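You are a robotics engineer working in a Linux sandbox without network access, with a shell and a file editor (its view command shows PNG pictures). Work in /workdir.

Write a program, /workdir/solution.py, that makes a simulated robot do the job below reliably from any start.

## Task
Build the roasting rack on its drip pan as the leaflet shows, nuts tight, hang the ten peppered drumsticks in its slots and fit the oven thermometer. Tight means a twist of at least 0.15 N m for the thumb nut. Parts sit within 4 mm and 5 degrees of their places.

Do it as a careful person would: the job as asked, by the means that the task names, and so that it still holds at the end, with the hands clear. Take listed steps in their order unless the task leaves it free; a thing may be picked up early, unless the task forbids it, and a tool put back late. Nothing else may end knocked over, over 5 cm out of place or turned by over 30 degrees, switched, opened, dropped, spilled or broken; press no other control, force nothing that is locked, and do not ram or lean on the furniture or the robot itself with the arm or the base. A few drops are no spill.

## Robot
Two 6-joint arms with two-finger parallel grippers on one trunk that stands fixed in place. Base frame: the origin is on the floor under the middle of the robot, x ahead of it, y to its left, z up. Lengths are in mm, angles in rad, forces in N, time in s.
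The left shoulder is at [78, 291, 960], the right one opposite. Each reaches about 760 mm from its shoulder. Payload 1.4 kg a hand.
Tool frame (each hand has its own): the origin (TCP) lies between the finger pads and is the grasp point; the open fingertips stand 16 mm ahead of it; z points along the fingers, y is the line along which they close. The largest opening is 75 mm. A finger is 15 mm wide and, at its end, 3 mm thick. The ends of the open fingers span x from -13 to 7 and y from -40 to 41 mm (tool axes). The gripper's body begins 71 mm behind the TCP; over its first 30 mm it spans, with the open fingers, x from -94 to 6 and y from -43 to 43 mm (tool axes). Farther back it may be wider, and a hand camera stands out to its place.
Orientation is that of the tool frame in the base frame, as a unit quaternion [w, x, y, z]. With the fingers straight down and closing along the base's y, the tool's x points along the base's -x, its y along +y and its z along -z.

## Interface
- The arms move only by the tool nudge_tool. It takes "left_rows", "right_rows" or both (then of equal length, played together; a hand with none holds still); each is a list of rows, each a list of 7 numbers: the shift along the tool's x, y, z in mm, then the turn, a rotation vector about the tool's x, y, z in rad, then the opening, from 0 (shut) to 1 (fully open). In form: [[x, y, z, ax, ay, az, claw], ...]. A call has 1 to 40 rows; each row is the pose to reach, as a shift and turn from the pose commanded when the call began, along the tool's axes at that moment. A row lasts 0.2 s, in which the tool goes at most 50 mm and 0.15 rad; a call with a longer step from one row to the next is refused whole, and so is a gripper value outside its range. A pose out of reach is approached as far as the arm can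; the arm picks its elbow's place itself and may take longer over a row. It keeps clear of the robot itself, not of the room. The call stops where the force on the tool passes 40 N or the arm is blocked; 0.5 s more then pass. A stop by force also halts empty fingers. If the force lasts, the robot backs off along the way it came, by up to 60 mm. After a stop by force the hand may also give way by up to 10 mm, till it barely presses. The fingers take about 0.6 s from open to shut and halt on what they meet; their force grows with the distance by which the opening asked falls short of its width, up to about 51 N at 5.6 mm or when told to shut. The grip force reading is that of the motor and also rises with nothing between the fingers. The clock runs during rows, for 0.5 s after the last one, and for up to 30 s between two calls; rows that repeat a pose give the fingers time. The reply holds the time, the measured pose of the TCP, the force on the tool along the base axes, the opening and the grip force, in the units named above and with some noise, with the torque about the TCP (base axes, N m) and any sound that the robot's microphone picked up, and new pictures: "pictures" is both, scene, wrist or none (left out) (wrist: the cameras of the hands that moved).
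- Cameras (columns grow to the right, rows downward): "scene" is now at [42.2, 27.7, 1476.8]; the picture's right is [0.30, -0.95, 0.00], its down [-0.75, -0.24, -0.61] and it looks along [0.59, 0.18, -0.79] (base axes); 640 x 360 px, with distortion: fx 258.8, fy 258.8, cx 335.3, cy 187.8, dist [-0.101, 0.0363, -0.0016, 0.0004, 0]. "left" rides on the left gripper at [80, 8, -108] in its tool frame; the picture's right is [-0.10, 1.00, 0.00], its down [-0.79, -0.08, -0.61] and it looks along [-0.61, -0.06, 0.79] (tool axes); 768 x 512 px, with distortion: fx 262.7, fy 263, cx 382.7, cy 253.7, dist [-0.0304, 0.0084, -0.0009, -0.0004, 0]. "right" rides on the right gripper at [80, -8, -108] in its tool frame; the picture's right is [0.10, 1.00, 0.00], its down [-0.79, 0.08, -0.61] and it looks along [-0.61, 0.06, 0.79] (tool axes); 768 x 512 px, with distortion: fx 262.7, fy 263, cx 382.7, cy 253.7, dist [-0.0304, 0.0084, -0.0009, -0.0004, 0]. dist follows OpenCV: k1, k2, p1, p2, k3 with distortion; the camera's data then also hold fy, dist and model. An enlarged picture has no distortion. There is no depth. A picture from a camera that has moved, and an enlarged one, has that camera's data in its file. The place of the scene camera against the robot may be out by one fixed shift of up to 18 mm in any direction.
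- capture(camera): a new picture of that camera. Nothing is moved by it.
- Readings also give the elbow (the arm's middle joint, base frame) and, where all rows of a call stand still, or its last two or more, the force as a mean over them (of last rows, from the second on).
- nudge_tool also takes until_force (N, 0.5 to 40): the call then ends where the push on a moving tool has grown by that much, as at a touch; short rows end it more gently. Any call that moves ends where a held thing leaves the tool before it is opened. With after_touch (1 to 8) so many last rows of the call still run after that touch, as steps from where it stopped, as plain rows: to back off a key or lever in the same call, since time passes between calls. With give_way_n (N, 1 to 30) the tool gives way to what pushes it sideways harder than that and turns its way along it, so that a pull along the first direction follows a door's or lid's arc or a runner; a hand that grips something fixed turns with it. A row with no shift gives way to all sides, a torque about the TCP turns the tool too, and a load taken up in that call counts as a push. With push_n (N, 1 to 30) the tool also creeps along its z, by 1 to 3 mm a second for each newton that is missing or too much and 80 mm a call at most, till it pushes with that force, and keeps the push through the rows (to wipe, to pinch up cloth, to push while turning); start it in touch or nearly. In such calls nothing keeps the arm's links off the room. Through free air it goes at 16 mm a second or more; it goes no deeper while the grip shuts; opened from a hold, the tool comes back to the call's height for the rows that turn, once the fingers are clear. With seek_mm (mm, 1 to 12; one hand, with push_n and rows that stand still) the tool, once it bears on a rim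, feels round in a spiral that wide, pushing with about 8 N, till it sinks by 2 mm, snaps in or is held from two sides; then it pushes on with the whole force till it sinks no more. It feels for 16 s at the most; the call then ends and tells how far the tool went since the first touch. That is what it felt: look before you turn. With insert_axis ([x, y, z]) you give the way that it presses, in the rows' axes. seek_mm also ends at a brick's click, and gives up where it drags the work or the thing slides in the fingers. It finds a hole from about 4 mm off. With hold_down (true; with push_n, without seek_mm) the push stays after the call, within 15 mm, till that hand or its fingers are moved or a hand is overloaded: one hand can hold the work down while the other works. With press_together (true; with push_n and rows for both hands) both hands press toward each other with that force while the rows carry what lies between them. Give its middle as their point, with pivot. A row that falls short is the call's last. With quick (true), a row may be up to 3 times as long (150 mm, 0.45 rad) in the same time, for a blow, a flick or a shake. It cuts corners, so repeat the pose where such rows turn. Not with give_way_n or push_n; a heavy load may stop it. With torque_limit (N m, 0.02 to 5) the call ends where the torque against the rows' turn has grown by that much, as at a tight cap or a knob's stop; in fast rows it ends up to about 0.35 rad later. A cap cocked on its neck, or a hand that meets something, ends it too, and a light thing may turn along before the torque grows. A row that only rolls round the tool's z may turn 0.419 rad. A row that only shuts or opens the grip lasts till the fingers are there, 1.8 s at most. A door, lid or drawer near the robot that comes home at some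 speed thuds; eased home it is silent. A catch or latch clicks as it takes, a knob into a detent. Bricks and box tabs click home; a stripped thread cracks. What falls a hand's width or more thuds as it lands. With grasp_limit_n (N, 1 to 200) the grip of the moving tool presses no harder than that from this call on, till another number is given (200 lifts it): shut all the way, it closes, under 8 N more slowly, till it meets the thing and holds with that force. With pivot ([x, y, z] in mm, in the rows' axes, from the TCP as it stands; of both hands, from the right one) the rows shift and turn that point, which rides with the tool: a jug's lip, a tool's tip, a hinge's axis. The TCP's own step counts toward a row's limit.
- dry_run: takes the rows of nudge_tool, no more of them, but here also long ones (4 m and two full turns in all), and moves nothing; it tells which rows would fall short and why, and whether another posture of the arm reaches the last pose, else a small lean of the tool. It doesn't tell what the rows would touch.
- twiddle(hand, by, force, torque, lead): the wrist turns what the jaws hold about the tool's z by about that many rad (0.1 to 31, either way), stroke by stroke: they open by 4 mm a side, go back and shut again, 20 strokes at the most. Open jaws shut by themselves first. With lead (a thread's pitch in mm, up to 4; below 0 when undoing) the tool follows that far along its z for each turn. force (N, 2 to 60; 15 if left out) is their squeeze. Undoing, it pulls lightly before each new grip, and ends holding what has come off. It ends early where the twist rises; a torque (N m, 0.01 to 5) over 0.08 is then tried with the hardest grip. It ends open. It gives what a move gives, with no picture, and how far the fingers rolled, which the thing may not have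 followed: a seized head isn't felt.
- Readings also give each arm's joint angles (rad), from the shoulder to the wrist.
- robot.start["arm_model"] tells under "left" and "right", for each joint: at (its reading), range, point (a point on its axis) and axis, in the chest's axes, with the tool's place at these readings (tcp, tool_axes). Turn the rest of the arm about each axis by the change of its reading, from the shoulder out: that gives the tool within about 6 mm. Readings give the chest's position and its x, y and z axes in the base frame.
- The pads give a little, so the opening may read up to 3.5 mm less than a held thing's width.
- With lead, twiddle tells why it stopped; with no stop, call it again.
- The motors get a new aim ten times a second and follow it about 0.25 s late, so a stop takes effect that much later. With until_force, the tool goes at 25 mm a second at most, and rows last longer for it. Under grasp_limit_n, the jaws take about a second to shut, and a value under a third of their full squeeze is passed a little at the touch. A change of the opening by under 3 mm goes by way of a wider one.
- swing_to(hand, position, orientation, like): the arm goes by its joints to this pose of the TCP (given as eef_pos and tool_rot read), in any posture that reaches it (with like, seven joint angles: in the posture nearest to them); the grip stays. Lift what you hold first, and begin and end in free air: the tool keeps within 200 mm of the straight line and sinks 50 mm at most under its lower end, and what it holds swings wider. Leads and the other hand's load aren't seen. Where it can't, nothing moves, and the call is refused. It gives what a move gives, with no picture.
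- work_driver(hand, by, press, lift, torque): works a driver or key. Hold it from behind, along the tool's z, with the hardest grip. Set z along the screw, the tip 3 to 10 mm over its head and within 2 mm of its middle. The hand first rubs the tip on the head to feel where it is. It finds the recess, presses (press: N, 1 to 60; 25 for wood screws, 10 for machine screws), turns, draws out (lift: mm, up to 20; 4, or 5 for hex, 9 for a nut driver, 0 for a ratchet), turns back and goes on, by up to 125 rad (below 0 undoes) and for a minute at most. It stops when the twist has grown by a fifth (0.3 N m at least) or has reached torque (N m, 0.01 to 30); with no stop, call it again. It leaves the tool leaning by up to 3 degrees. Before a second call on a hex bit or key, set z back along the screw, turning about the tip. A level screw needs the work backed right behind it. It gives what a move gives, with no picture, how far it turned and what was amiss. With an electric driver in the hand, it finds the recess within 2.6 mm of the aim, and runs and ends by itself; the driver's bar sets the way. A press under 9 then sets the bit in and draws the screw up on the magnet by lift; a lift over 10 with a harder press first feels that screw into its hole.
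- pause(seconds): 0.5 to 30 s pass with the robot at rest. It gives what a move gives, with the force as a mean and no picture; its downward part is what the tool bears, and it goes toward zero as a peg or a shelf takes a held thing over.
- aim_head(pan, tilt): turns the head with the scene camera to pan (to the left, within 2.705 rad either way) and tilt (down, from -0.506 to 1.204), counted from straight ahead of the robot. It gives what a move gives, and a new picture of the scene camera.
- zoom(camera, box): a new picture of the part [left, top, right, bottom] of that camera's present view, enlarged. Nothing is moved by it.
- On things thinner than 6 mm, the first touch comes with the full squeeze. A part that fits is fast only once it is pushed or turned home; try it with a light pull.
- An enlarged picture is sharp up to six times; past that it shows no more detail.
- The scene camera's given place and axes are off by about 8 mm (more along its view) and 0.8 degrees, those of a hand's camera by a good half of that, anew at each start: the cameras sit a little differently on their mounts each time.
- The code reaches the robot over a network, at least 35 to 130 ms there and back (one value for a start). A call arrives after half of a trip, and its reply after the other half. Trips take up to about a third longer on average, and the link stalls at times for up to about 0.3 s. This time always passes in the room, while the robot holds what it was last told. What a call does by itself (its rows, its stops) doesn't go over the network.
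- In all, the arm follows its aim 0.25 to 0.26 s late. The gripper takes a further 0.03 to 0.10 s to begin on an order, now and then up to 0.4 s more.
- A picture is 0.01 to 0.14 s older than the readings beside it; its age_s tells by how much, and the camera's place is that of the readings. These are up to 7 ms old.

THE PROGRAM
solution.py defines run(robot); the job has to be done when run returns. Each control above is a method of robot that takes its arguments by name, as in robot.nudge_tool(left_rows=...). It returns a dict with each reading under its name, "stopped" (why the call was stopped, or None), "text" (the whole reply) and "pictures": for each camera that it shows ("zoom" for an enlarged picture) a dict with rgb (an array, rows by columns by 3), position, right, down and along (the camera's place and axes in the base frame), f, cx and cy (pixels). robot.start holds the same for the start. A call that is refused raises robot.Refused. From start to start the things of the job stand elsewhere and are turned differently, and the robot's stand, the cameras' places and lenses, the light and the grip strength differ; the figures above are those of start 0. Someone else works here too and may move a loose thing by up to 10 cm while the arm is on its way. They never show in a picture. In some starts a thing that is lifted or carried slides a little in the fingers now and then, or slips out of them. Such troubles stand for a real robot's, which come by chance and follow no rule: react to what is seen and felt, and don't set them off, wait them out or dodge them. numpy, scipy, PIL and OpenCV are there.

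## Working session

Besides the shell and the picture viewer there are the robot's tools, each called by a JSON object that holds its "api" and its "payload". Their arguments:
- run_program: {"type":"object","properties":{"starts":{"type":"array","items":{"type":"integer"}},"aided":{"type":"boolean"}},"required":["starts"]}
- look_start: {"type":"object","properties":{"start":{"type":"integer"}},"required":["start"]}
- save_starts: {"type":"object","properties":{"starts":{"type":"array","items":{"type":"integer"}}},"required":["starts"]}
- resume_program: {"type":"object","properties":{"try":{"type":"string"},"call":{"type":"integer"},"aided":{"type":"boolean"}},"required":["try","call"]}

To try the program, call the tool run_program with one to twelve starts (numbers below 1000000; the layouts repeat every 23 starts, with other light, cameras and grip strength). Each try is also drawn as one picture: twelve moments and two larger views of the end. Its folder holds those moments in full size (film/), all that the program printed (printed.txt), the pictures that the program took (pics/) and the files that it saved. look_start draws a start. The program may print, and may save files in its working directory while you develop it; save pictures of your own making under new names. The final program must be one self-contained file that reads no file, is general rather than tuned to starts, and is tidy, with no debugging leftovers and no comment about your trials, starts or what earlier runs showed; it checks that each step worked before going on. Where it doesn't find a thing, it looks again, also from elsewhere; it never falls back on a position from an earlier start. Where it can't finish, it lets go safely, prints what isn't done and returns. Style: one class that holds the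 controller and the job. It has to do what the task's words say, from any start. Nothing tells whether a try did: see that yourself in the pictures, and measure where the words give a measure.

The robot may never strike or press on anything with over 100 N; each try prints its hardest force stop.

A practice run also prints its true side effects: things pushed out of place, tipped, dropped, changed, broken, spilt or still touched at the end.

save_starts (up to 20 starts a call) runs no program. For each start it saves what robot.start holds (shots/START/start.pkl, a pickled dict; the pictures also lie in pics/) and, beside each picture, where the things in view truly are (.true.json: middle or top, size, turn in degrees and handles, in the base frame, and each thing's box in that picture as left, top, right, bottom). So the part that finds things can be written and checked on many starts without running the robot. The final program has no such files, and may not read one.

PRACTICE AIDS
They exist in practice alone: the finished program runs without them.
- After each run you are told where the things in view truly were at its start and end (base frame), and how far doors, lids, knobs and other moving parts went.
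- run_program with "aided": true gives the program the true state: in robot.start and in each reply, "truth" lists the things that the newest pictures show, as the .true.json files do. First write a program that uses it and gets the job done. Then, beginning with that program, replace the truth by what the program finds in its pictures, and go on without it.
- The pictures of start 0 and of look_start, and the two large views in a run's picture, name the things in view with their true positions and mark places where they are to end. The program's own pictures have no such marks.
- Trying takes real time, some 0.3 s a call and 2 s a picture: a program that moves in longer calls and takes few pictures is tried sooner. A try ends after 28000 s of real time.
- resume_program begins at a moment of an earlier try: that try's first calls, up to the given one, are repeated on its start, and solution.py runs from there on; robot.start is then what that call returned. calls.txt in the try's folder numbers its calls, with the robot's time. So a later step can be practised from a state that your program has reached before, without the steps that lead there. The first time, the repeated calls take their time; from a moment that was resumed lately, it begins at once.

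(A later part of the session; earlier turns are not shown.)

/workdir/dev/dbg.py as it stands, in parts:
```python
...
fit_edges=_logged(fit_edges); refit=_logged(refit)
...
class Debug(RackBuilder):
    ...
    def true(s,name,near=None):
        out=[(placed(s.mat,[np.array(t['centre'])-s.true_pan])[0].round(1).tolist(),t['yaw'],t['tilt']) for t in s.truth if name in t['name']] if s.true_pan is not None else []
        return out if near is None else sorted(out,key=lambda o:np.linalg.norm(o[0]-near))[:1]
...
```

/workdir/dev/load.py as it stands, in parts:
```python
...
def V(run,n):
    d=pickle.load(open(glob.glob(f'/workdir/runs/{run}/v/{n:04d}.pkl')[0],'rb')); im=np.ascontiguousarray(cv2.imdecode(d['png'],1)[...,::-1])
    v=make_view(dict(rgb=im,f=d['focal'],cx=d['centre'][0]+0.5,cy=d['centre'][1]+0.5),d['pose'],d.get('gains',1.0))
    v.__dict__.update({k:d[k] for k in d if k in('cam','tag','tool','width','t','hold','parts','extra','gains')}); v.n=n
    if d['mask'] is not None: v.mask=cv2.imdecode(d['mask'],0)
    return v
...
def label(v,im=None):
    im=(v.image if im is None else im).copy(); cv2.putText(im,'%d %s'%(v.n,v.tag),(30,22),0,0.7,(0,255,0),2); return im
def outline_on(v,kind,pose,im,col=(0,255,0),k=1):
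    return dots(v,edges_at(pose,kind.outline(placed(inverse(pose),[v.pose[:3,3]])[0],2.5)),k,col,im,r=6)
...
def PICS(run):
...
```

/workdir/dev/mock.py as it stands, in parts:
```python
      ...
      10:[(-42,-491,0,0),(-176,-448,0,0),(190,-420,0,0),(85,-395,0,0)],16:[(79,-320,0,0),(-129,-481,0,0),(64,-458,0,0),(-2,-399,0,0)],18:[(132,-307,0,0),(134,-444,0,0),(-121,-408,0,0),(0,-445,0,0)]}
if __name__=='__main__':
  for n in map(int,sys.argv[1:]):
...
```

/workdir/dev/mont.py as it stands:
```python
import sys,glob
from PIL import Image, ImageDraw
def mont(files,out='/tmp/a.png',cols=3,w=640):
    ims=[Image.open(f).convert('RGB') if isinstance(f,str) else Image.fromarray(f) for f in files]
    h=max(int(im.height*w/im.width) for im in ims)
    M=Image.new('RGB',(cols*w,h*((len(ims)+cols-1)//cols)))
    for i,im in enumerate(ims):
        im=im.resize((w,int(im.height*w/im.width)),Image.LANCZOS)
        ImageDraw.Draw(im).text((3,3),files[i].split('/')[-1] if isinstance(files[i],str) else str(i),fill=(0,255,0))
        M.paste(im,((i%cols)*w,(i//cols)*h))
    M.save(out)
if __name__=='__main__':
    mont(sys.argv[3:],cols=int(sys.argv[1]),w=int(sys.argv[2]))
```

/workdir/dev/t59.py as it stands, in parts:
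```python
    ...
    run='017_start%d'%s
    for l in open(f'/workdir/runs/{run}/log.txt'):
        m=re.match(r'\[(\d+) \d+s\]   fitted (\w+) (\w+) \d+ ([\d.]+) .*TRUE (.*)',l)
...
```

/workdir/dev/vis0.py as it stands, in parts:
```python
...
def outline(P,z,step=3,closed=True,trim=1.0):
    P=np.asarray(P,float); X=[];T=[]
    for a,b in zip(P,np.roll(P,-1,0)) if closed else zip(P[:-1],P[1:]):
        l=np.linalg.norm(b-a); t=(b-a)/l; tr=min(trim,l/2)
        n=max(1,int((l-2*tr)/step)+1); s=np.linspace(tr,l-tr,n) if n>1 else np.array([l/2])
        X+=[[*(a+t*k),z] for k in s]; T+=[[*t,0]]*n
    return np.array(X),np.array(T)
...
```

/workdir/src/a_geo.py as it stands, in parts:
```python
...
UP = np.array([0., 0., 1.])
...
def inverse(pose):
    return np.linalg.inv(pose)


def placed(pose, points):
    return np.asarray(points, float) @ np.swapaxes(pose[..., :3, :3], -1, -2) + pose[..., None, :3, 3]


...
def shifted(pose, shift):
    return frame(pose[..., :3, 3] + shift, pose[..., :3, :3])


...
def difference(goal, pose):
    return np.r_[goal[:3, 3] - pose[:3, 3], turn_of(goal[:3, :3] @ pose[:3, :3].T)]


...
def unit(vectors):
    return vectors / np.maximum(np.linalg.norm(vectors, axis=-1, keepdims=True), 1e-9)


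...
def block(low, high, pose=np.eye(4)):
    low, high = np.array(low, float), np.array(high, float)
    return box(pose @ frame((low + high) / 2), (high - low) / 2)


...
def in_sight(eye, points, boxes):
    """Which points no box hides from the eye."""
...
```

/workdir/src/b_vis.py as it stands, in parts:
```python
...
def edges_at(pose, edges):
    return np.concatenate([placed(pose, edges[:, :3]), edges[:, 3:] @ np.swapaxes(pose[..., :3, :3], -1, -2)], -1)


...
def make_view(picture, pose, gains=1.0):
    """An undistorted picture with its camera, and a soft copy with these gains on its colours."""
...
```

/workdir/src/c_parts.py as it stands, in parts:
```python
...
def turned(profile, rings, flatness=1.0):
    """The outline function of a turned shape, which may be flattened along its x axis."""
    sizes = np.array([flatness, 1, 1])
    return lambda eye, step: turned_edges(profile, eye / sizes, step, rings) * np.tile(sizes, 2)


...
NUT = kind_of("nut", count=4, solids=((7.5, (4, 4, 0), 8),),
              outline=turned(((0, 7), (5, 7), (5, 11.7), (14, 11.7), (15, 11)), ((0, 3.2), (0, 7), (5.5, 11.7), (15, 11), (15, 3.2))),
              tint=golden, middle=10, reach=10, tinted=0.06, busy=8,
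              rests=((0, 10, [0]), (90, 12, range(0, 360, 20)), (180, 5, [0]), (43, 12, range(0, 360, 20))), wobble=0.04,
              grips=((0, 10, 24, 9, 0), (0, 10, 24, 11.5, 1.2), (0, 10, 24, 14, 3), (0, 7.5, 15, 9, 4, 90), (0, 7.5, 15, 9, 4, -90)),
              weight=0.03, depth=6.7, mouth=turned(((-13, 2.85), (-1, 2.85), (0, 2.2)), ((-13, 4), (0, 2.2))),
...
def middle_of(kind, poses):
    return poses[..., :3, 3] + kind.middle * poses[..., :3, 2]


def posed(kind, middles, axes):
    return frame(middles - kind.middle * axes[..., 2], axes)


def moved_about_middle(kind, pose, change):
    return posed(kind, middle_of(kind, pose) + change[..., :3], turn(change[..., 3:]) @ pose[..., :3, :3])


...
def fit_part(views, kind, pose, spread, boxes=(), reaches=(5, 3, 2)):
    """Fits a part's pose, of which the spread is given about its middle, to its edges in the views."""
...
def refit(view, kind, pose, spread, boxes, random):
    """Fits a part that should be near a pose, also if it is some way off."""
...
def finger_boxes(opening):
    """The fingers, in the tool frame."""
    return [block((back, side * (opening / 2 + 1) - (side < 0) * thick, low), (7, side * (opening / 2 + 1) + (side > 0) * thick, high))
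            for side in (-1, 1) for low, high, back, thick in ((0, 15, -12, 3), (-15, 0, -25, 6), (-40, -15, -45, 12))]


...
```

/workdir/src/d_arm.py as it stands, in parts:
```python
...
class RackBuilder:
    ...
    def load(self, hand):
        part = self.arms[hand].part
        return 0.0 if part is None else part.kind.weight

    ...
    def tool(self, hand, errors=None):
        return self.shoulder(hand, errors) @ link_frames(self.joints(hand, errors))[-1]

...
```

View /tmp/a.png

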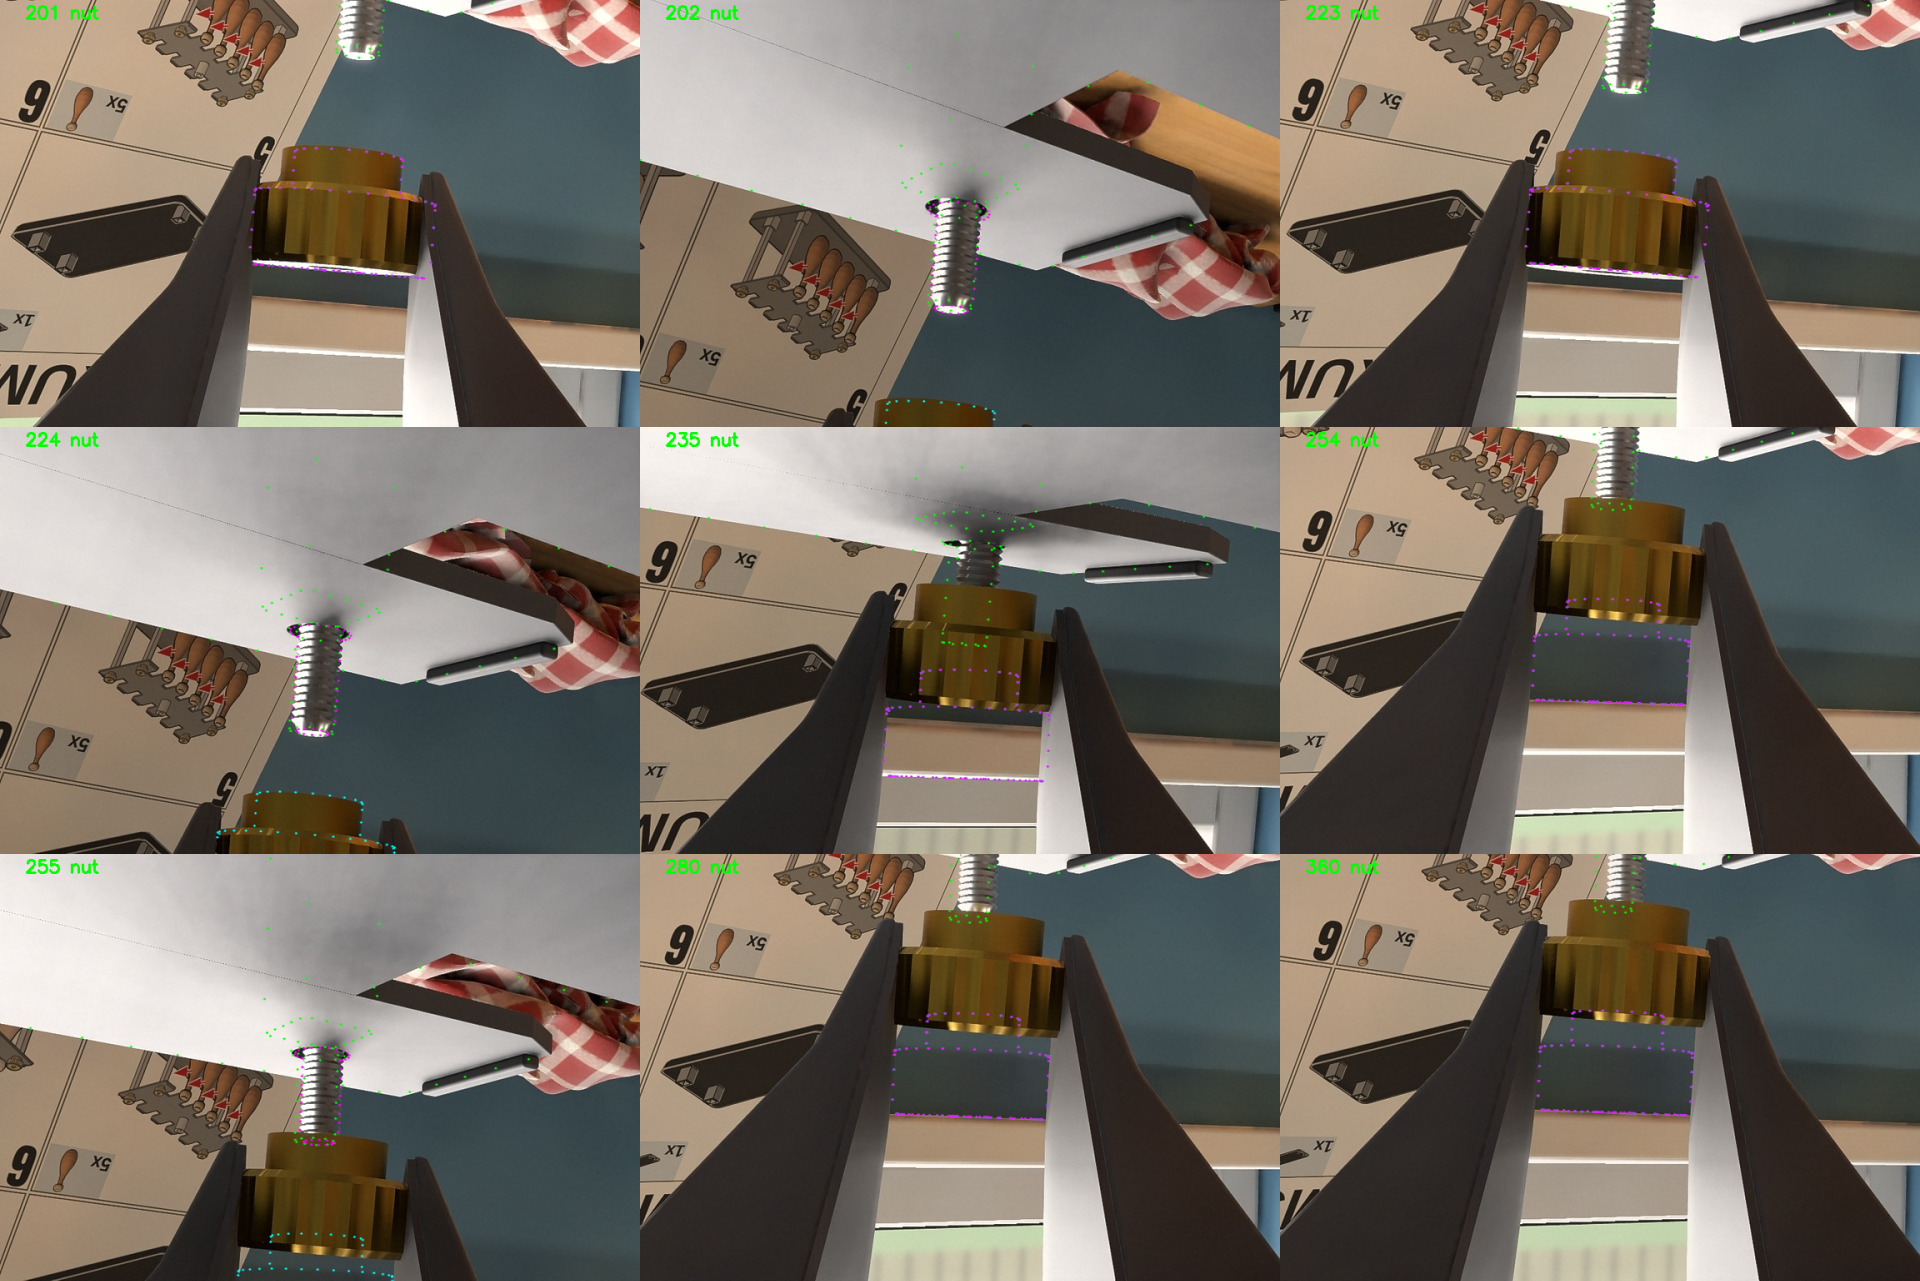

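```bash
cd /workdir/dev; cat > t60.py <<'E'
from load import *
import re
def hold_views(kindname,runs):
    out=[]
    for run in runs:
        tag=''
        for l in open(f'/workdir/runs/{run}/log.txt'):
            m=re.match(r'\[(\d+) \d+s\] +(\w+) (\S+)',l)
            if not m: continue
            if m[2]=='STEP': tag=m[3]
            if m[2]=='hold' and tag==kindname: out.append((run,int(m[1]),l.strip()))
    return out
RUNS=sorted(r.split('/')[-1] for r in glob.glob('/workdir/runs/018_start*'))
if __name__=='__main__':
    H=hold_views('nut',RUNS); print(len(H))
    seen={}; 
    for run,n,l in H: seen.setdefault(run,[]).append(n)
    ims=[]
    for run in RUNS:
        for n in (seen[run][0],seen[run][-1])[:2]:
            try: v=V(run,n)
            except IndexError: continue
            s=cv2.GaussianBlur(v.soft,(0,0),1.0)+6
            g=np.log(s[...,1]/s[...,2])
            im=np.hstack([v.image[40:440,200:570],np.repeat(np.clip(g*200,0,255).astype(np.uint8)[40:440,200:570,None],3,2)])
            ims.append(cv2.resize(im,None,fx=0.6,fy=0.6,interpolation=cv2.INTER_AREA))
    while len(ims)%4: ims.append(ims[0]*0)
    cv2.imwrite('/tmp/a.png',np.vstack([np.hstack(ims[i:i+4]) for i in range(0,len(ims),4)])[...,::-1])
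E
python t60.py
```

```text
90
```

View /tmp/a.png

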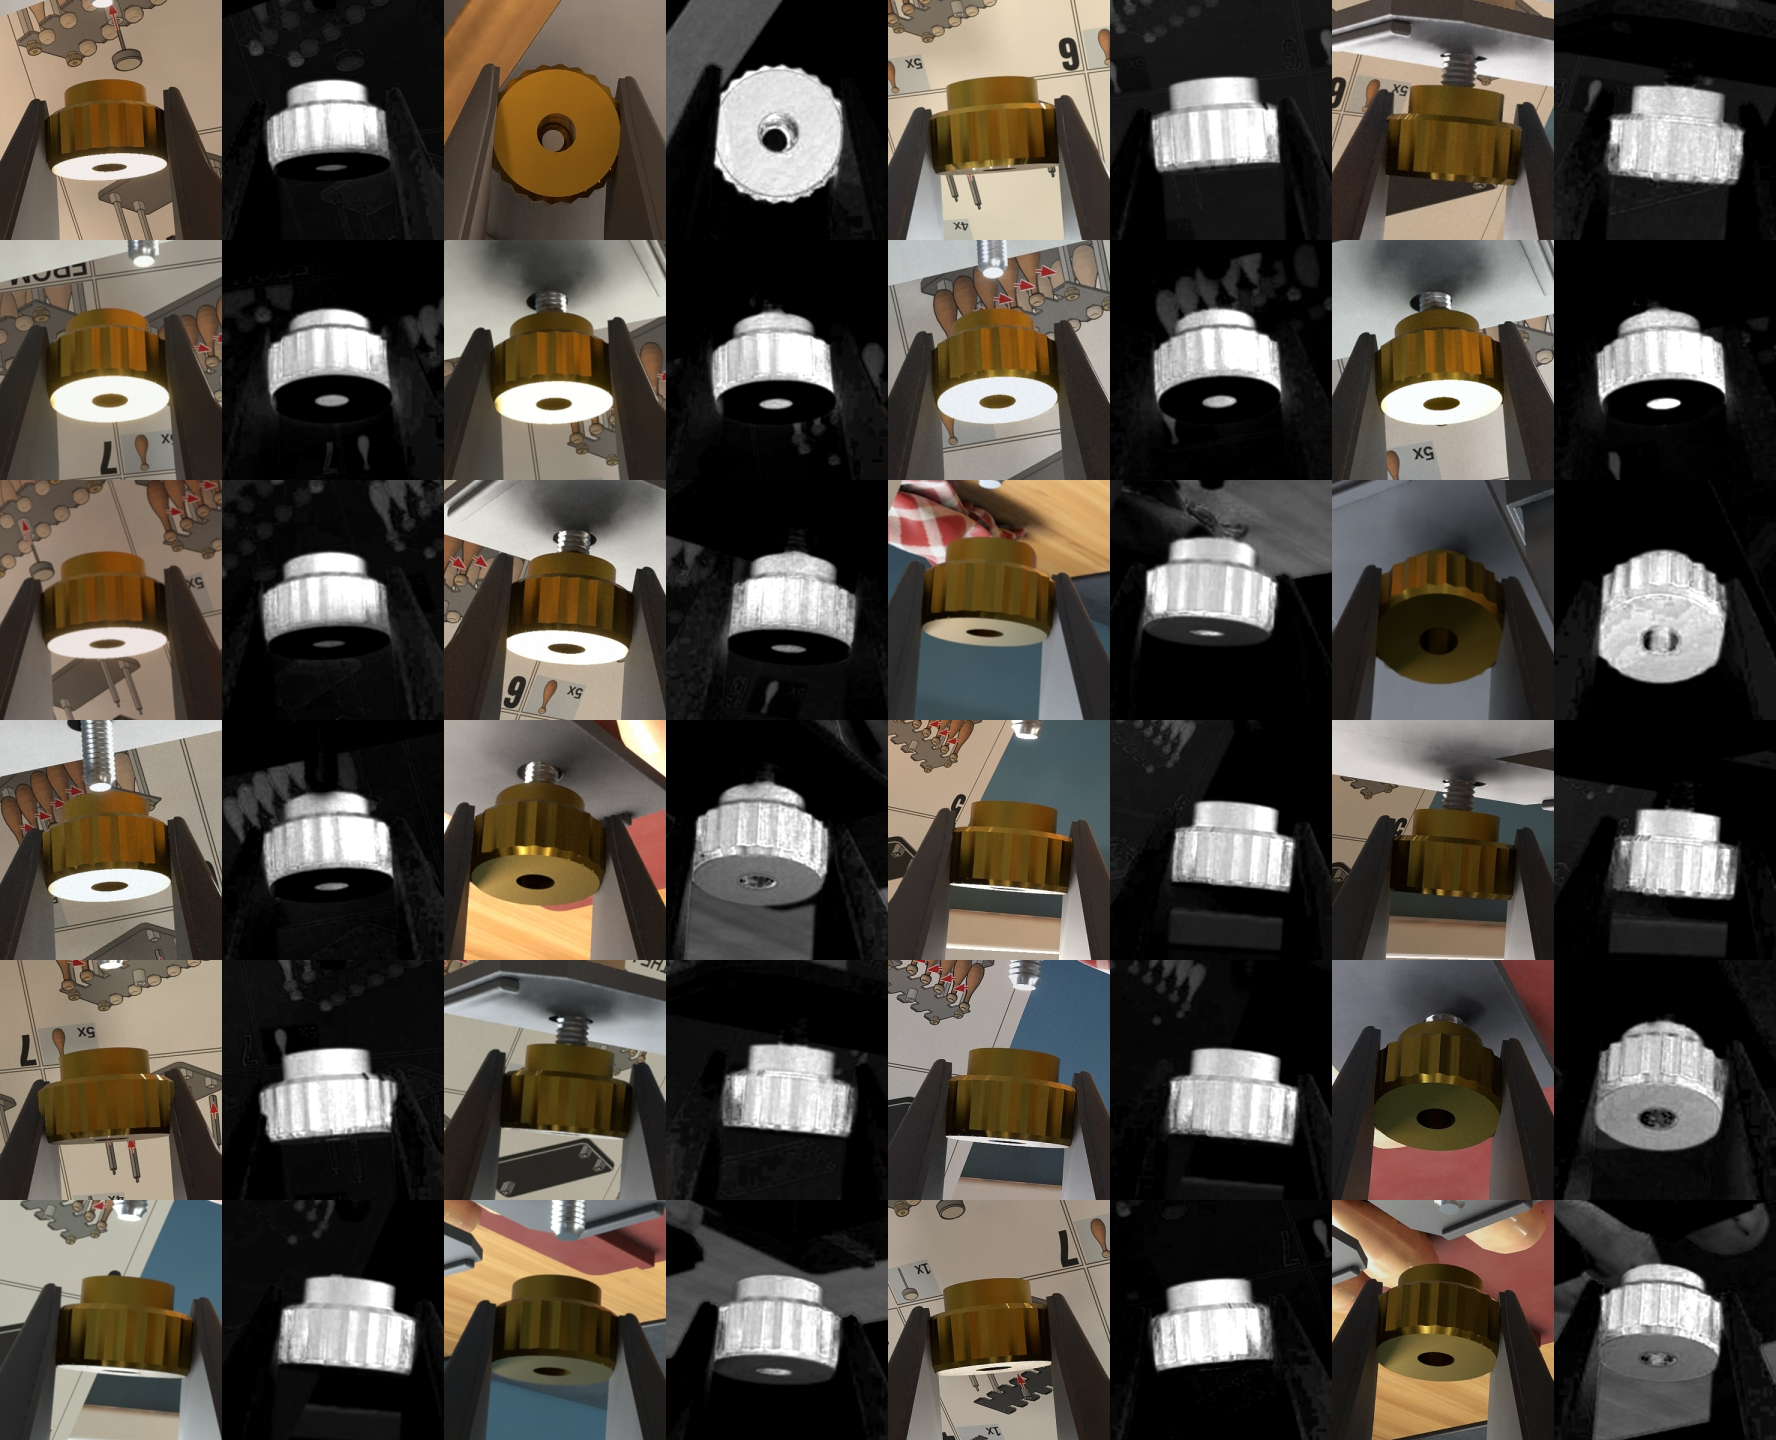

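```bash
cd /workdir/dev; sed -n 140,290p ../src/a_geo.py | grep -n -A14 "^def in_sight\|^def distances"; python - <<'E'
import json,glob
for f in sorted(glob.glob('/workdir/shots/*/pics/*.true.json'))[:60]:
    t=[x for x in json.load(open(f))['things'] if 'nut' in x['name']]
    if t: print(t[0]); break
E
cat > t61.py <<'E'
from t60 import *
def brass(view):
    s=view.soft+6
    return Record(**{**vars(view),'soft':400*np.clip(np.log(s[...,1:2]/s[...,2:]),0.5,0.95)})
def get(run,n,cache={}):
    if run not in cache: cache[run]=PICS(run)
    v=V(run,n); p=cache[run][1](n); w=make_view(p,inverse(v.tool)@v.pose,v.gains); w.mask=None; w.width=v.width; w.hold=v.hold[1]; w.n=n; w.tag=run[9:]; w.tool=v.tool
    return w
if __name__=='__main__':
  out=[]
  for run,n,l in hold_views('nut',RUNS):
    if run.endswith('57') and 230<n<390: continue
    v=brass(get(run,n)); hold=v.hold; fingers=finger_boxes(v.width)
    eye=placed(inverse(hold),[v.pose[:3,3]])[0]
    base=turned(((0, 7.5), (5, 7.5), (5, 11.7), (14, 11.7), (15, 11)), ((0, 7.5), (5.2, 11.7), (15, 11), (15, 3.2)))(eye,1.5)
    base=base[in_sight(v.pose[:3,3],placed(hold,base[:,:3]),fingers)]
    r=np.hypot(base[:,0],base[:,1]); z=base[:,2]; rad=np.c_[base[:,:2]/r[:,None],0*r]
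    G=[rad*((r>7)&(r<8))[:,None],rad*(r>11.2)[:,None],rad*((z>14.9)&(r>10))[:,None],rad*(r<4)[:,None],UP*(np.abs(z-5.2)<.01)[:,None],UP*(z>14.9)[:,None]]
    def shape(c,_):
        e=base.copy(); e[:,:3]+=sum(g*k for g,k in zip(G,c[6:])); return edges_at(moved_about_middle(NUT,hold,c[:6]),e)
    f=fit_edges([v],shape,[1.2,.7,1.2,.012,.04,.02]+[1]*6,(6,4,3,2))
    out.append(np.r_[f.values[6:],f.share])
  out=np.array(out); print(np.median(out,0),out.std(0))
E
python t61.py
```

```text
118:def distances(points, boxes, most=75.0):
119-    """From each point, of a list or a stack of lists, to the nearest box."""
120-    nearest = np.full(points.shape[:-1], most)
121-    lists = points.reshape(-1, *points.shape[-2:])
122-    low, high = lists.min(0, initial=1e4) - most, lists.max(0, initial=-1e4) + most
123-    for each in boxes:
124-        near = ((high > each.low) & (low < each.high)).all(1)
125-        if near.any():
126-            excess = np.abs(points[..., near, :] @ each.into[:3, :3].T + each.into[:3, 3]) - each.half
127-            outside, deepest = np.maximum(excess, 0), np.maximum(np.maximum(excess[..., 0], excess[..., 1]), excess[..., 2])
128-            gap = np.sqrt(np.einsum("...i,...i", outside, outside)) + np.minimum(deepest, 0) - each.radius
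129-            nearest[..., near] = np.minimum(nearest[..., near], gap)
130-    return nearest
131-
132-
133:def in_sight(eye, points, boxes):
134-    """Which points no box hides from the eye."""
135-    if not len(boxes):
136-        return np.ones(len(points), bool)
137-    into, reach = np.array([each.into for each in boxes]), np.array([[each.half + each.radius] for each in boxes])
138-    start = placed(into, [eye])
139-    span = placed(into, points) - start + 1e-9
140-    first, second = (-reach - start) / span, (reach - start) / span
141-    enter, leave = np.minimum(first, second).max(2), np.maximum(first, second).min(2)
142-    return ~((enter < leave) & (leave > 0) & (enter < 1 - 4 / np.linalg.norm(span, axis=2))).any(0)
[-0.16 -0.67  0.   -0.01  0.38 -0.26  0.72] [0.22 0.56 0.27 0.32 0.47 0.59 0.18]
```

```bash
cd /workdir/dev; cat > t62.py <<'E'
from t61 import *
NUT.outline=turned(((0, 7.35), (5.3, 7.35), (5.3, 11.4), (14, 11.4), (14.9, 11)), ((0, 3.2), (0, 7.35), (5.5, 11.4), (14.9, 11), (14.9, 3.2)))
rng=np.random.default_rng(0)
def fith(v,hold,wide=1):
    kind=NUT; fingers=finger_boxes(v.width)
    lever = middle_of(kind, hold) - [0, 0, 8]
    slopes = np.block([[np.eye(3), np.cross(np.eye(3), lever).T], [np.zeros((3, 3)), np.eye(3)]])
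    spread = slopes @ np.diag([1.5, 0.7, 1.5, 0.012, kind.play, 0.02]) ** 2 @ slopes.T
    return refit(v, kind, hold, spread, fingers, rng)
ims=[]; res=[]
H=hold_views('nut',RUNS)
for run,n,l in H:
    if run.endswith('57') and 240<n<390: continue
    v0=get(run,n); v=brass(v0)
    f=fith(v,v.hold); g=fith(v,shifted(v.hold,3*v.tool[2,:3]*[1,0,1]))
    sight=unit(v.hold[:3,3]-v.pose[:3,3]); d=difference(f.pose,v.hold); e=difference(g.pose,f.pose)
    res.append([f.share,g.share,d[:3]@sight,np.linalg.norm(np.cross(d[:3],sight)),e[:3]@sight,np.linalg.norm(np.cross(e[:3],sight))])
    if f.share<0.55 or res[-1][-1]>0.6 or (run.endswith('57') and n==235):
        print(run,n,np.array(res[-1]),l[:40]); im=outline_on(v0,NUT,f.pose,v0.image.copy()); im=outline_on(v0,NUT,g.pose,im,(255,0,255)); ims.append(label(v0,im[40:440,200:570]))
res=np.array(res); print(np.median(res,0),res.std(0))
ims=ims[:10]
while len(ims)%5: ims.append(ims[0]*0)
cv2.imwrite('/tmp/a.png',np.vstack([np.hstack(ims[i:i+5]) for i in range(0,len(ims),5)])[...,::-1])
E
python t62.py
```

```text
018_start20 263 [ 0.52  0.45 16.36  2.49 -9.27  2.77] [263 496s]   hold 17 0.21 [-0.6  0.1  0.
018_start20 369 [  0.58   0.54  22.96   2.46 -13.76   2.52] [369 766s]   hold 27 0.33 [-0.1 -0.1  0.
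018_start20 486 [ 0.67  0.58 -1.8   1.2   0.15  1.24] [486 1063s]   hold 31 0.49 [ 5.4 -0.1 -0
018_start20 501 [ 0.59  0.56  0.24  2.91 -1.92  1.54] [501 1086s]   hold 24 0.37 [-0.   0.   0
018_start20 686 [ 0.76  0.71 -7.3   0.89  0.75  0.68] [686 1445s]   hold 35 0.85 [ 0.2  0.  -0
018_start22 286 [0.54 0.57 1.51 0.25 1.9  0.22] [286 496s]   hold 28 0.36 [-0.6  0.3  1.
018_start49 245 [  0.52   0.43  22.81   3.21 -17.59   3.44] [245 453s]   hold 18 0.23 [ 0.8 -0.1  0.
018_start49 382 [ 0.4   0.46  3.11  0.4  15.4   1.29] [382 774s]   hold 27 0.34 [-2.  -0.1  1.
018_start49 405 [ 0.46  0.47  9.72  1.   -0.54  0.14] [405 816s]   hold 33 0.41 [-0.7 -0.5  0.
018_start52 275 [0.54 0.56 1.05 0.22 1.08 0.1 ] [275 479s]   hold 20 0.25 [1.3 0.1 0. ] 
018_start52 622 [ 0.54  0.49  1.27  0.09 -0.52  0.06] [622 1441s]   hold 19 0.27 [ 0.2 -0.2  2
018_start57 235 [ 0.63  0.65 -3.29 12.32 -5.12  0.57] [235 403s]   hold 45 0.55 [-17.5  -0.6  
018_start57 480 [ 0.6   0.62 -5.83 17.03  1.16  1.49] [480 826s]   hold 72 0.86 [-0.8  0.1  0.
018_start57 503 [ 0.61  0.69 -5.09 15.78  3.24  1.95] [503 864s]   hold 32 0.39 [0.2 0.1 1.9] 
018_start57 526 [ 0.47  0.39  5.93 12.1   2.69 18.4 ] [526 903s]   hold 20 0.24 [-9.5 -0.2 -6.
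018_start57 553 [ 0.27  0.33  1.09 12.77 -8.21  1.46] [553 952s]   hold 48 0.59 [ 0.4 -0.  -1.
018_start57 648 [ 0.65  0.53  5.54  0.62 -4.86  0.69] [648 1140s]   hold 34 0.41 [ 0.4 -0.1 -1
018_start60 350 [0.44 0.43 9.23 0.43 0.62 0.11] [350 744s]   hold 27 0.33 [-1.1 -0.1  0.
018_start60 359 [ 0.54  0.7   2.12 15.43  3.41  2.64] [359 758s]   hold 24 0.30 [-17.6   4.9  
018_start60 378 [ 0.57  0.61 13.45  2.12  6.17  3.2 ] [378 796s]   hold 25 0.37 [12.  -2.7 11.
018_start60 387 [ 0.59  0.49  9.02  5.13 -6.38  3.66] [387 810s]   hold 22 0.27 [ 0.1 -0.1 -0.
018_start60 426 [0.49 0.49 0.75 0.2  1.51 0.13] [426 858s]   hold 15 0.19 [ 5.5 -0.2 -4.
018_start61 403 [0.46 0.51 1.58 0.39 6.39 0.62] [403 877s]   hold 30 0.38 [-0.5  0.   2.
018_start61 538 [ 0.61  0.61 16.57  1.71 -8.17  1.38] [538 1247s]   hold 21 0.27 [-0.8 -0.8  0
018_start65 667 [ 0.54  0.62 -0.55  0.06  1.52  0.16] [667 1496s]   hold 26 0.34 [ 0.3 -0.1  1
[0.63 0.64 2.3  0.42 0.69 0.16] [0.1  0.1  5.47 3.95 4.   2.09]
```

View /tmp/a.png

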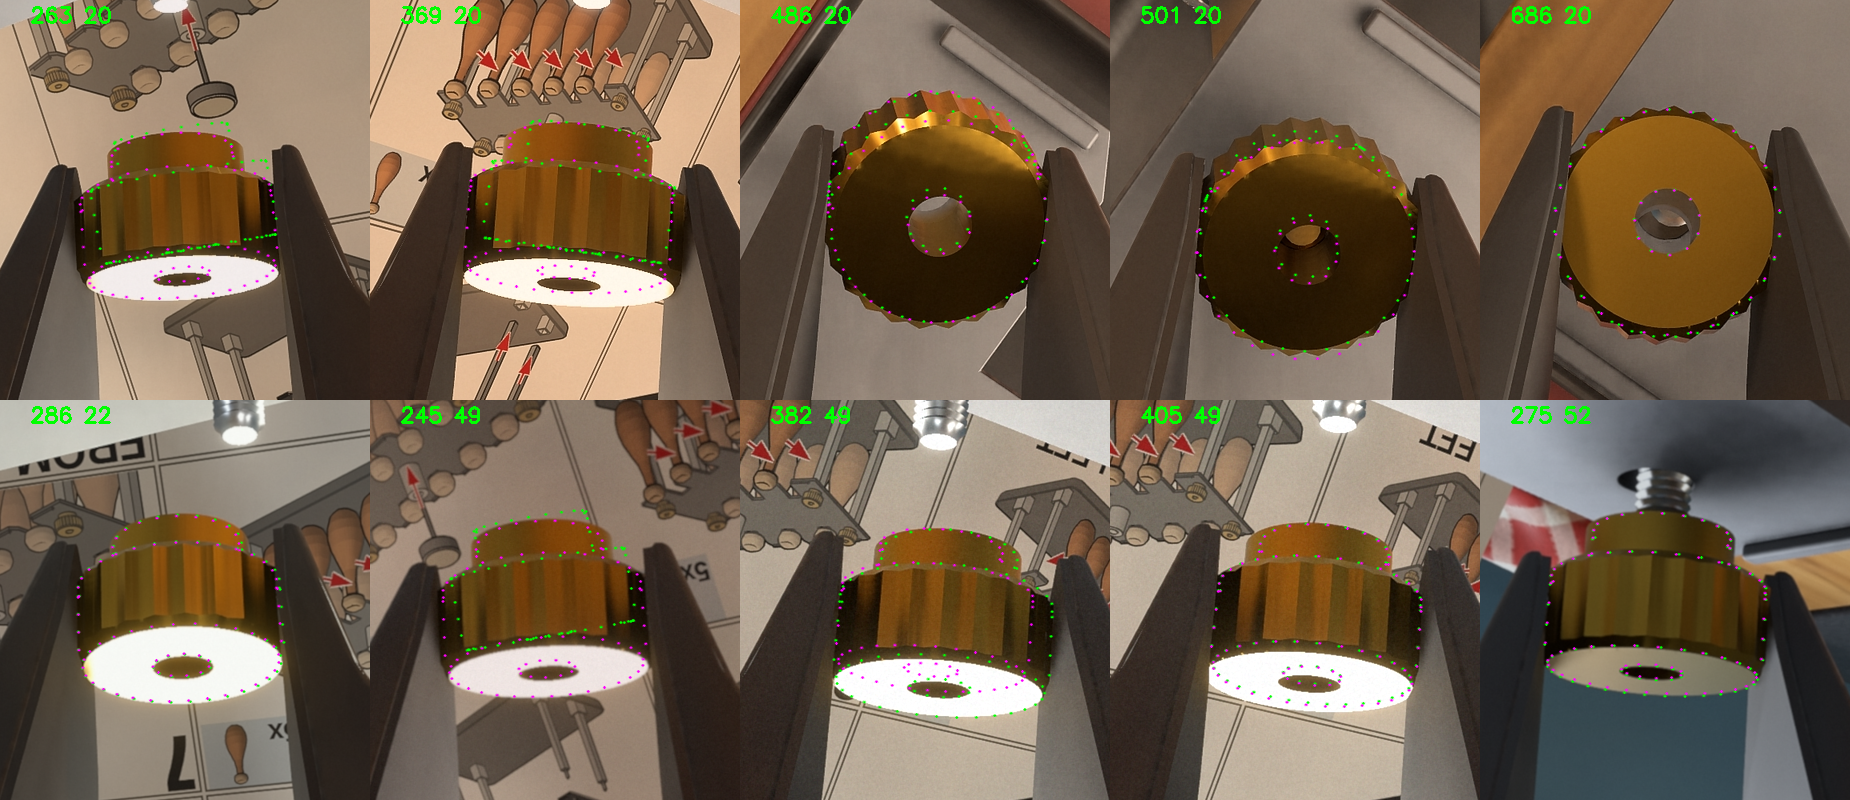

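```bash
cd /workdir/dev; cat > t62.py <<'E'
from t61 import *
NUT.outline=turned(((0, 7.35), (5.3, 7.35), (5.3, 11.4), (14, 11.4), (14.9, 11)), ((0, 3.2), (0, 7.35), (5.5, 11.4), (14.9, 11), (14.9, 3.2)))
rng=np.random.default_rng(0)
OFF,LO,HI,W=map(float,sys.argv[1:5])
def brass(view):
    s=cv2.GaussianBlur(view.soft,(0,0),1)+OFF
    return Record(**{**vars(view),'soft':np.dstack([W*view.soft,300*np.clip(np.log(s[...,1]/s[...,2]),LO,HI)]).astype(np.float32)})
def fith(v,hold,wide=1):
    kind=NUT; fingers=finger_boxes(v.width)
    lever = middle_of(kind, hold) - [0, 0, 8]
    slopes = np.block([[np.eye(3), np.cross(np.eye(3), lever).T], [np.zeros((3, 3)), np.eye(3)]])
    spread = slopes @ np.diag([1.5, 0.7, 1.5, 0.012, kind.play, 0.02]) ** 2 @ slopes.T
    fit=fit_part([v],kind,hold,spread,fingers)
    for slip in (2,-2,4,-4,6,8):
        s=fit_part([v], kind, shifted(hold, -slip * v.tool[2, :3] * [1, 0, 1]), spread, fingers)
        fit = s if s.share > fit.share + 0.06 else fit
    return fit
ims=[]; res=[]
H=hold_views('nut',RUNS)
for run,n,l in H:
    if run.endswith('57') and 240<n<600 or run.endswith('60') and 360<n<430: continue
    v0=get(run,n); v=brass(v0)
    f=fith(v,v.hold); g=fith(v,shifted(v.hold,3*v.tool[2,:3]*[1,0,1]))
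    sight=unit(v.hold[:3,3]-v.pose[:3,3]); d=difference(f.pose,v.hold); e=difference(g.pose,f.pose)
    res.append([f.share,g.share,d[:3]@sight,np.linalg.norm(np.cross(d[:3],sight)),e[:3]@sight,np.linalg.norm(np.cross(e[:3],sight))])
    if f.share<0.45 or res[-1][-1]>0.6 or abs(res[-1][2])>3:
        if len(sys.argv)>5: print(run,n,np.array(res[-1]),l[:40])
        im=outline_on(v0,NUT,f.pose,v0.image.copy()); im=outline_on(v0,NUT,g.pose,im,(255,0,255)); ims.append(label(v0,im[40:440,200:570]))
res=np.array(res); print(sys.argv[1:],len(res),len(ims),np.median(res,0),res.std(0))
ims=ims[:10]
while len(ims)%5: ims.append(ims[0]*0)
cv2.imwrite('/tmp/a.png',np.vstack([np.hstack(ims[i:i+5]) for i in range(0,len(ims),5)])[...,::-1])
E
export OMP_NUM_THREADS=1; (python t62.py 2 0.4 0.8 1; python t62.py 2 0.4 0.8 0.1 ; python t62.py 2 0.4 0.41 1)& (python t62.py 2 0.3 0.7 0.4; python t62.py 0.5 0.4 0.8 0.4; python t62.py 2 0.45 0.7 0.3 ); wait
```

```text
['2', '0.3', '0.7', '0.4'] 74 10 [ 0.76  0.75  0.36  0.22 -0.08  0.02] [0.07 0.07 1.93 0.19 0.37 0.2 ]
['2', '0.4', '0.8', '1'] 74 5 [ 0.77  0.78  0.05  0.18 -0.07  0.02] [0.08 0.08 1.33 0.17 1.07 0.78]
['2', '0.4', '0.8', '0.1'] 74 11 [ 0.71  0.71  1.04  0.22 -0.08  0.02] [0.09 0.09 1.91 0.22 0.57 0.18]
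['0.5', '0.4', '0.8', '0.4'] 74 10 [ 0.76  0.76  0.59  0.22 -0.08  0.02] [0.08 0.08 1.94 0.22 0.81 0.22]
['2', '0.4', '0.41', '1'] 74 1 [ 0.77  0.77 -0.64  0.19 -0.07  0.02] [0.08 0.08 0.83 0.13 0.37 0.11]
['2', '0.45', '0.7', '0.3'] 74 11 [ 0.76  0.76  0.7   0.23 -0.09  0.02] [0.09 0.08 1.88 0.21 0.4  0.2 ]
```

```bash
cd /workdir/dev; cat > t63.py <<'E'
from t61 import *
PROF=((0, 7.35), (5.3, 7.35), (5.3, 11.4), (14, 11.4), (14.9, 11)), ((0, 7.35), (5.5, 11.4), (14.9, 11), (14.9, 3.2))
NUT.outline=turned(*PROF)
def cal(v,hold,boxes,spread):
    eye=placed(inverse(hold),[v.pose[:3,3]])[0]
    base=NUT.outline(eye,1.5)
    base=base[in_sight(v.pose[:3,3],placed(hold,base[:,:3]),boxes)]
    r=np.hypot(base[:,0],base[:,1]); z=base[:,2]; rad=np.c_[base[:,:2]/r[:,None],0*r]
    G=[rad*((r>7)&(r<8))[:,None],rad*((r>11.2)&(np.abs(z-5.5)>.01))[:,None],rad*((r>11.2)&(np.abs(z-5.5)<.01))[:,None],rad*((z>14.8)&(r>10))[:,None],rad*(r<4)[:,None],UP*(np.abs(z-5.5)<.01)[:,None],UP*(z>14.8)[:,None]]
    def shape(c,_):
        e=base.copy(); e[:,:3]+=sum(g*k for g,k in zip(G,c[6:])); return edges_at(moved_about_middle(NUT,hold,c[:6]),e)
    f=fit_edges([v],shape,spread+[0.6]*7,(4,3,2,2)); return np.r_[f.values[6:],f.share]
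out=[]
for run,n,l in hold_views('nut',RUNS):
    if run.endswith('57') and 230<n<600 or run.endswith('60') and 355<n<430: continue
    v=get(run,n); out.append(cal(v,v.hold,finger_boxes(v.width),[1.0,.7,1.0,.012,.04,.02]))
out=np.array(out); print('collar knurl shoulderR topR bore shoulderZ topZ'); print(np.median(out,0),out.std(0))
out=[]
for run in RUNS:
    idx,G=PICS(run)
    for l in open(f'/workdir/runs/{run}/log.txt'):
        m=re.match(r'\[(\d+) \d+s\] +close True \[ *(\S+) +(\S+) +(\S+?) *\] t(\d+)',l)
        if m and int(m[5])<4 and V(run,int(m[1])).tag=='nut':
            v=V(run,int(m[1])); w=make_view(G(int(m[1])),v.pose,v.gains); w.mask=v.mask
            out.append(cal(w,posed(NUT,np.array([float(m[k]) for k in(2,3,4)]),np.eye(3)),[],[2,2,.7,.01,.01,.02]))
out=np.array(out); print(len(out),np.median(out,0),out.std(0))
E
python t63.py
```

```text
collar knurl shoulderR topR bore shoulderZ topZ
[ 0.49 -0.15 -0.12 -0.05  0.02 -0.15  0.    0.89] [0.19 0.28 0.37 0.17 0.07 0.33 0.17 0.06]
41 [ 0.44  0.65  0.53 -0.11  0.06  0.38 -0.11  0.93] [0.32 0.42 0.12 0.09 0.04 0.22 0.17 0.08]
```

```bash
cd /workdir; awk '/^\[506 /{f=1} f{print} /PHASE/{if(f)exit}' runs/018_start49/log.txt | grep -vE "look|aim_hand" | cut -c1-200; grep -h "stock nut" runs/018_start49/log.txt | head -3; echo; awk '/^\[582 /{f=1} f{print} /strokes/{if(f)exit}' runs/018_start20/log.txt | grep -vE "look|aim_hand|plumb|settle" | cut -c1-200; grep -h "stock nut" runs/018_start20/log.txt | head -2; echo;  awk '/^\[577 /{f=1} f{print} /PHASE/{if(f)exit}' runs/018_start54/log.txt | grep -vE "aim_hand" | cut -c1-330
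```

```text
[506 1100s]   fitted nut scene 0.50 [142.6 -44.1 907.6] off [-0.4  0.9  0.6] [ 0. -0.  0.] TRUE []
[506 1100s] STEP nut [-143.   45.  907.]
[506 1100s] RECOVER <run_path>.Trouble: no nut is within reach ['insist', 'fit', 'fit', 'push_in', 'bring', 'next_move', 'clearing_move']
[508 1111s] STEP nut [-143.   45.  907.]
[522 1113s] stock nut 
[522 1113s] stock thermometer [ 146.4 -339.3  777.7] t64 y180
[587 1255s] RECOVER <run_path>.Trouble: no nut is in sight ['insist', 'fit', 'fit', 'push_in', 'bring', 'next_move']
[590 1260s] STEP nut [-143.   45.  907.]
[604 1261s] stock nut [-193.  -290.6  752. ] t41 y39
[604 1261s] stock thermometer [ 146.4 -339.3  777.7] t64 y180
[604 1261s] PICK right nut [-193.  -290.6  752. ] t41 y39 at 10.0 d9 h38 l0 r0 -> [-143.   45.  913.] t0 h59 l40 r0
[607 1269s]   close True [-178.1 -307.7  760.5] t65 y0
[607 1269s]   picked False right [-192.2 -290.   812.2] F [ 0.5 -0.9  2.2] w 39.9
[607 1269s] PICK right nut [-178.1 -307.7  760.5] t65 y0 at 10.0 d9 h0 l-15 r0 -> [-143.   45.  913.] t0 h59 l50 r0
[610 1279s]   close True [-177.4 -291.2  762.5] t77 y0
[610 1279s]   picked False right [-167.3 -307.2  817.9] F [-3.1  0.8  0. ] w 39.9
[610 1279s] PICK left nut [-177.4 -291.2  762.5] t77 y0 at 10.0 d9 h176 l-3 r15 -> [100. 330. 762.] t90 h0 l9 r0
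[617 1302s]   close False [-191.5 -292.9  752.1] t44 y58
[617 1302s]   picked False left [-178.5 -281.7  822.6] F [-1.6  7.   1. ] w 39.5
[617 1302s] PICK right nut [-191.5 -292.9  752.1] t44 y58 at 10.0 d9 h47 l-3 r-10 -> [-143.   45.  913.] t0 h59 l40 r0
[622 1319s]   close True [-172.4 -310.1  748.3] t64 y-1
[622 1319s]   picked False right [-195.  -287.8  810.4] F [1.  0.7 1.3] w 39.9
[622 1319s] RECOVER <run_path>.Trouble: no nut is within reach ['insist', 'fit', 'fit', 'push_in', 'bring', 'next_move', 'clearing_move']
[625 1326s] STEP nut [-143.   45.  907.]
[639 1328s] stock nut [-193. -291.  752.] t41 y40
[639 1328s] stock thermometer [ 146.4 -339.3  777.7] t64 y180
[639 1328s] PICK right nut [-193. -291.  752.] t41 y40 at 10.0 d9 h39 l-1 r0 -> [-143.   45.  913.] t0 h59 l40 r0
[642 1336s]   close True [-169.6 -319.8  741.7] t65 y0
[642 1336s]   picked False right [-192.1 -290.1  810.6] F [ 0.6 -0.9  1.9] w 39.9
[642 1336s] RECOVER <run_path>.Trouble: no nut is within reach ['insist', 'fit', 'fit', 'push_in', 'bring', 'next_move', 'clearing_move']
[645 1343s] STEP nut [-143.   45.  907.]
[659 1345s] stock nut [-193.2 -290.6  752. ] t41 y37
[659 1345s] stock thermometer [ 146.4 -339.3  777.7] t64 y180
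[659 1345s] PICK left nut [-193.2 -290.6  752. ] t41 y37 at 10.0 d12 h-166 l16 r19 -> [-143.   45.  913.] t0 h-150 l-19 r0
[665 1359s]   close False [-201.8 -318.2  752.3] t50 y179
[665 1359s]   picked False left [-184.9 -279.9  815.2] F [-0.2  3.2  2.1] w 39.5
[665 1359s] PICK right nut [-201.8 -318.2  752.3] t50 y179 at 10.0 d9 h0 l-20 r0 -> [-115. -339.  762.] t90 h-60 l20 r0
[672 1382s]   close False [-200.3 -293.   751.8] t87 y-1
[672 1382s]   picked False right [-189.7 -314.8  810.3] F [-0.2 -0.7  2.3] w 39.9
[672 1382s] PICK left nut [-200.3 -293.   751.8] t87 y-1 at 7.5 d9 h-91 l30 r3 -> [100. 330. 762.] t90 h90 l0 r0
[679 1417s] PHASE TIME UP nuts
[212 356s] stock nut [  58.3 -474.8  745. ] t180 y-93 [-192.3 -291.4  752. ] t41 y27 [-193.5 -352.1  750. ] t1 y150
[346 701s] stock nut [  58.3 -474.8  745. ] t180 y-93 [-175.2 -318.2  751.6] t73 y0 [-192.8 -292.   752. ] t41 y37
[522 1113s] stock nut 

[582 1256s]   fitted nut scene 0.57 [-142.6   45.4  907.8] off [0.4 0.4 0.8] [-0.  0. -0.] TRUE []
[582 1256s] STEP nut [-143.  -45.  907.]
[590 1258s] stock nut 
[590 1258s] stock thermometer [ 129.8 -533.2  746.9] t180 y80
[627 1348s]   hand found nut [-66.1  65.6 917.3] t6 y93
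[627 1348s] PICK left nut [-66.1  65.6 917.3] t6 y93 at 10.0 d9 h-4 l10 r-6 -> [-143.  -45.  913.] t0 h-59 l9 r0
[635 1366s] STEP nut [-143.  -45.  907.]
[643 1367s] stock nut 
[643 1367s] stock thermometer [ 129.8 -533.2  746.9] t180 y80
[649 1381s]   hand found nut [  91.6 -460.3  751.9] t44 y-93
[649 1381s] PICK right nut [  91.6 -460.3  751.9] t44 y-93 at 10.0 d9 h86 l14 r0 -> [-143.  -45.  913.] t0 h-59 l-30 r0
[654 1386s]   close True [  90.8 -461.1  749.5] t43 y-95
[660 1400s]   picked True right [  89.1 -460.8  792.9] F [-0.1 -1.4 -3.2] w 21.4
[663 1406s]   hold 40 0.98 [-3.1  1.  -0.3] [-7.4 -7.3  2.9] w 21.4 tilt 8.9
[666 1408s]   mouth 621 0.88 [0. 0. 0.]
[686 1445s]   hold 35 0.85 [ 0.2  0.  -0.1] [ 0. -0.  0.] w 21.4 tilt 0.3
[689 1446s]   mouth 629 0.88 [0. 0. 0.]
[695 1454s]   hold 39 0.95 [-0.3 -0.   0.3] [0. 0. 0.] w 21.4 tilt 1.3
[702 1464s]   fitted nut scene 0.58 [-142.5  -45.1  913.2] off [ 0.5 -0.1 -0.1] [0. 0. 0.] TRUE []
[702 1464s]   strokes right lean 0 from 144 span 186
[238 430s] stock nut [-156.4 -488.4  750. ] t0 y138 [ -76.5 -466.3  750. ] t0 y127 [-182.  -356.7  750. ] t1 y129
[359 748s] stock nut [ -76.5 -466.3  750. ] t0 y127 [-182.  -356.7  750. ] t1 y129

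[577 1307s]   fitted nut scene 0.48 [143.5 -43.3 906.3] off [ 0.5  1.7 -0.7] [-0. -0. -0.] TRUE []
[577 1307s] STEP nut [-143.   45.  907.]
[577 1307s] PICK right nut [  85.4 -421.6  759.8] t1 y155 at 10.0 d9 h0 l31 r0 -> [-143.   45.  913.] t0 h45 l29 r0
[579 1312s]   look right 46 0.75 [1.2 0.7 1.3] [ 0.2 -0.3  0. ]
[580 1312s]   close True [  85.5 -422.   759.9] t0 y178
[584 1323s]   settle 3 [-0.5  0.7 -0.2]
[586 1326s]   picked True right [  78.8 -420.3  803.1] F [-2.2  0.3 -2.3] w 22.6
[590 1333s]   look right UNMATCHED
[591 1333s]   hold 22 0.28 [1.2 1.6 0.1] [-0.3  0.2  0.4] w 22.6 tilt 0.5
[592 1333s]   mouth 36 0.80 [ 1.5 -2.7 -0.3]
[596 1344s]   settle 3 [ 0.4  0.4 -1.4]
[597 1346s]   plumb 11>-0 aim [-141.5   42.3] from [0.4 0.4 9.3] to [3.1 4.1 9. ] F [2. 4. 8.]
[601 1355s]   settle 3 [ 1.7 -1.  -1.2]
[602 1357s]   plumb 11>-0 aim [-141.9   41.8] from [ 1.7 -1.   9.5] to [-1.3 -0.2  3.1] F [-2. -3.  2.]
[603 1358s]   plumb -0>-6 aim [-141.9   41.8] from [-1.3 -0.2  3.1] to [-1.3  0.7  1.9] F [1. 1. 7.]
[604 1358s]   look right 139 0.59 [-0.1 -0.3 -1.5] [-0.2  0.1 -0.1]
[605 1358s]   hold 17 0.22 [-0.2 -1.3  0.8] [-0.4 -1.2  0.6] w 22.9 tilt 1.2
[612 1369s]   fitted nut scene 0.55 [-141.7   41.6  909.7] off [ 1.3 -3.4 -3.6] [ 0. -0.  0.] TRUE []
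[612 1369s]   strokes left lean 0 from 52 span 186
[616 1376s]   look left 185 0.56 [ 0.9  0.8 -0.4] [ 0.2 -0.2  0.4]
[622 1388s]   test idle T5 l0 a3 w42 | T6 l0 a1 w42 | T9 l-0 a2 w42
[671 1498s]   ! nudge_tool ['stopped in row 9 (left hand): the held thing left the tool; the commanded pose is now the measured one']
[671 1498s]   run 41 T8 l-0 a6 w23 | T8 l-0 a7 w22 | T12 l-0 a7 w21 | T13 l-0 a8 w22 | T12 l0 a6 w22 | T14 l0 a7 w22 | T9 l-0 a7 w22 | T12 l-0 a7 w21 | T12 l0 a6 w22 | T9 l-0 a6 w21 | T3 l-0 a6 w22 | T27 l2 a3 w22 BACK T-6 l-0 a0 w42 | T-6 l-0 a1 w42
[671 1498s] RECOVER <run_path>.Trouble: the left arm was stopped: stopped in row 9 (left hand): the held thing left the tool; the commanded pose is now the measured one ['insist', 'fit', 'fit', 'tighten', 'run_down', 'run_down', 'go_round', 'go_round', 'follow', 'send']
[672 1499s] PHASE TIME UP nuts
```

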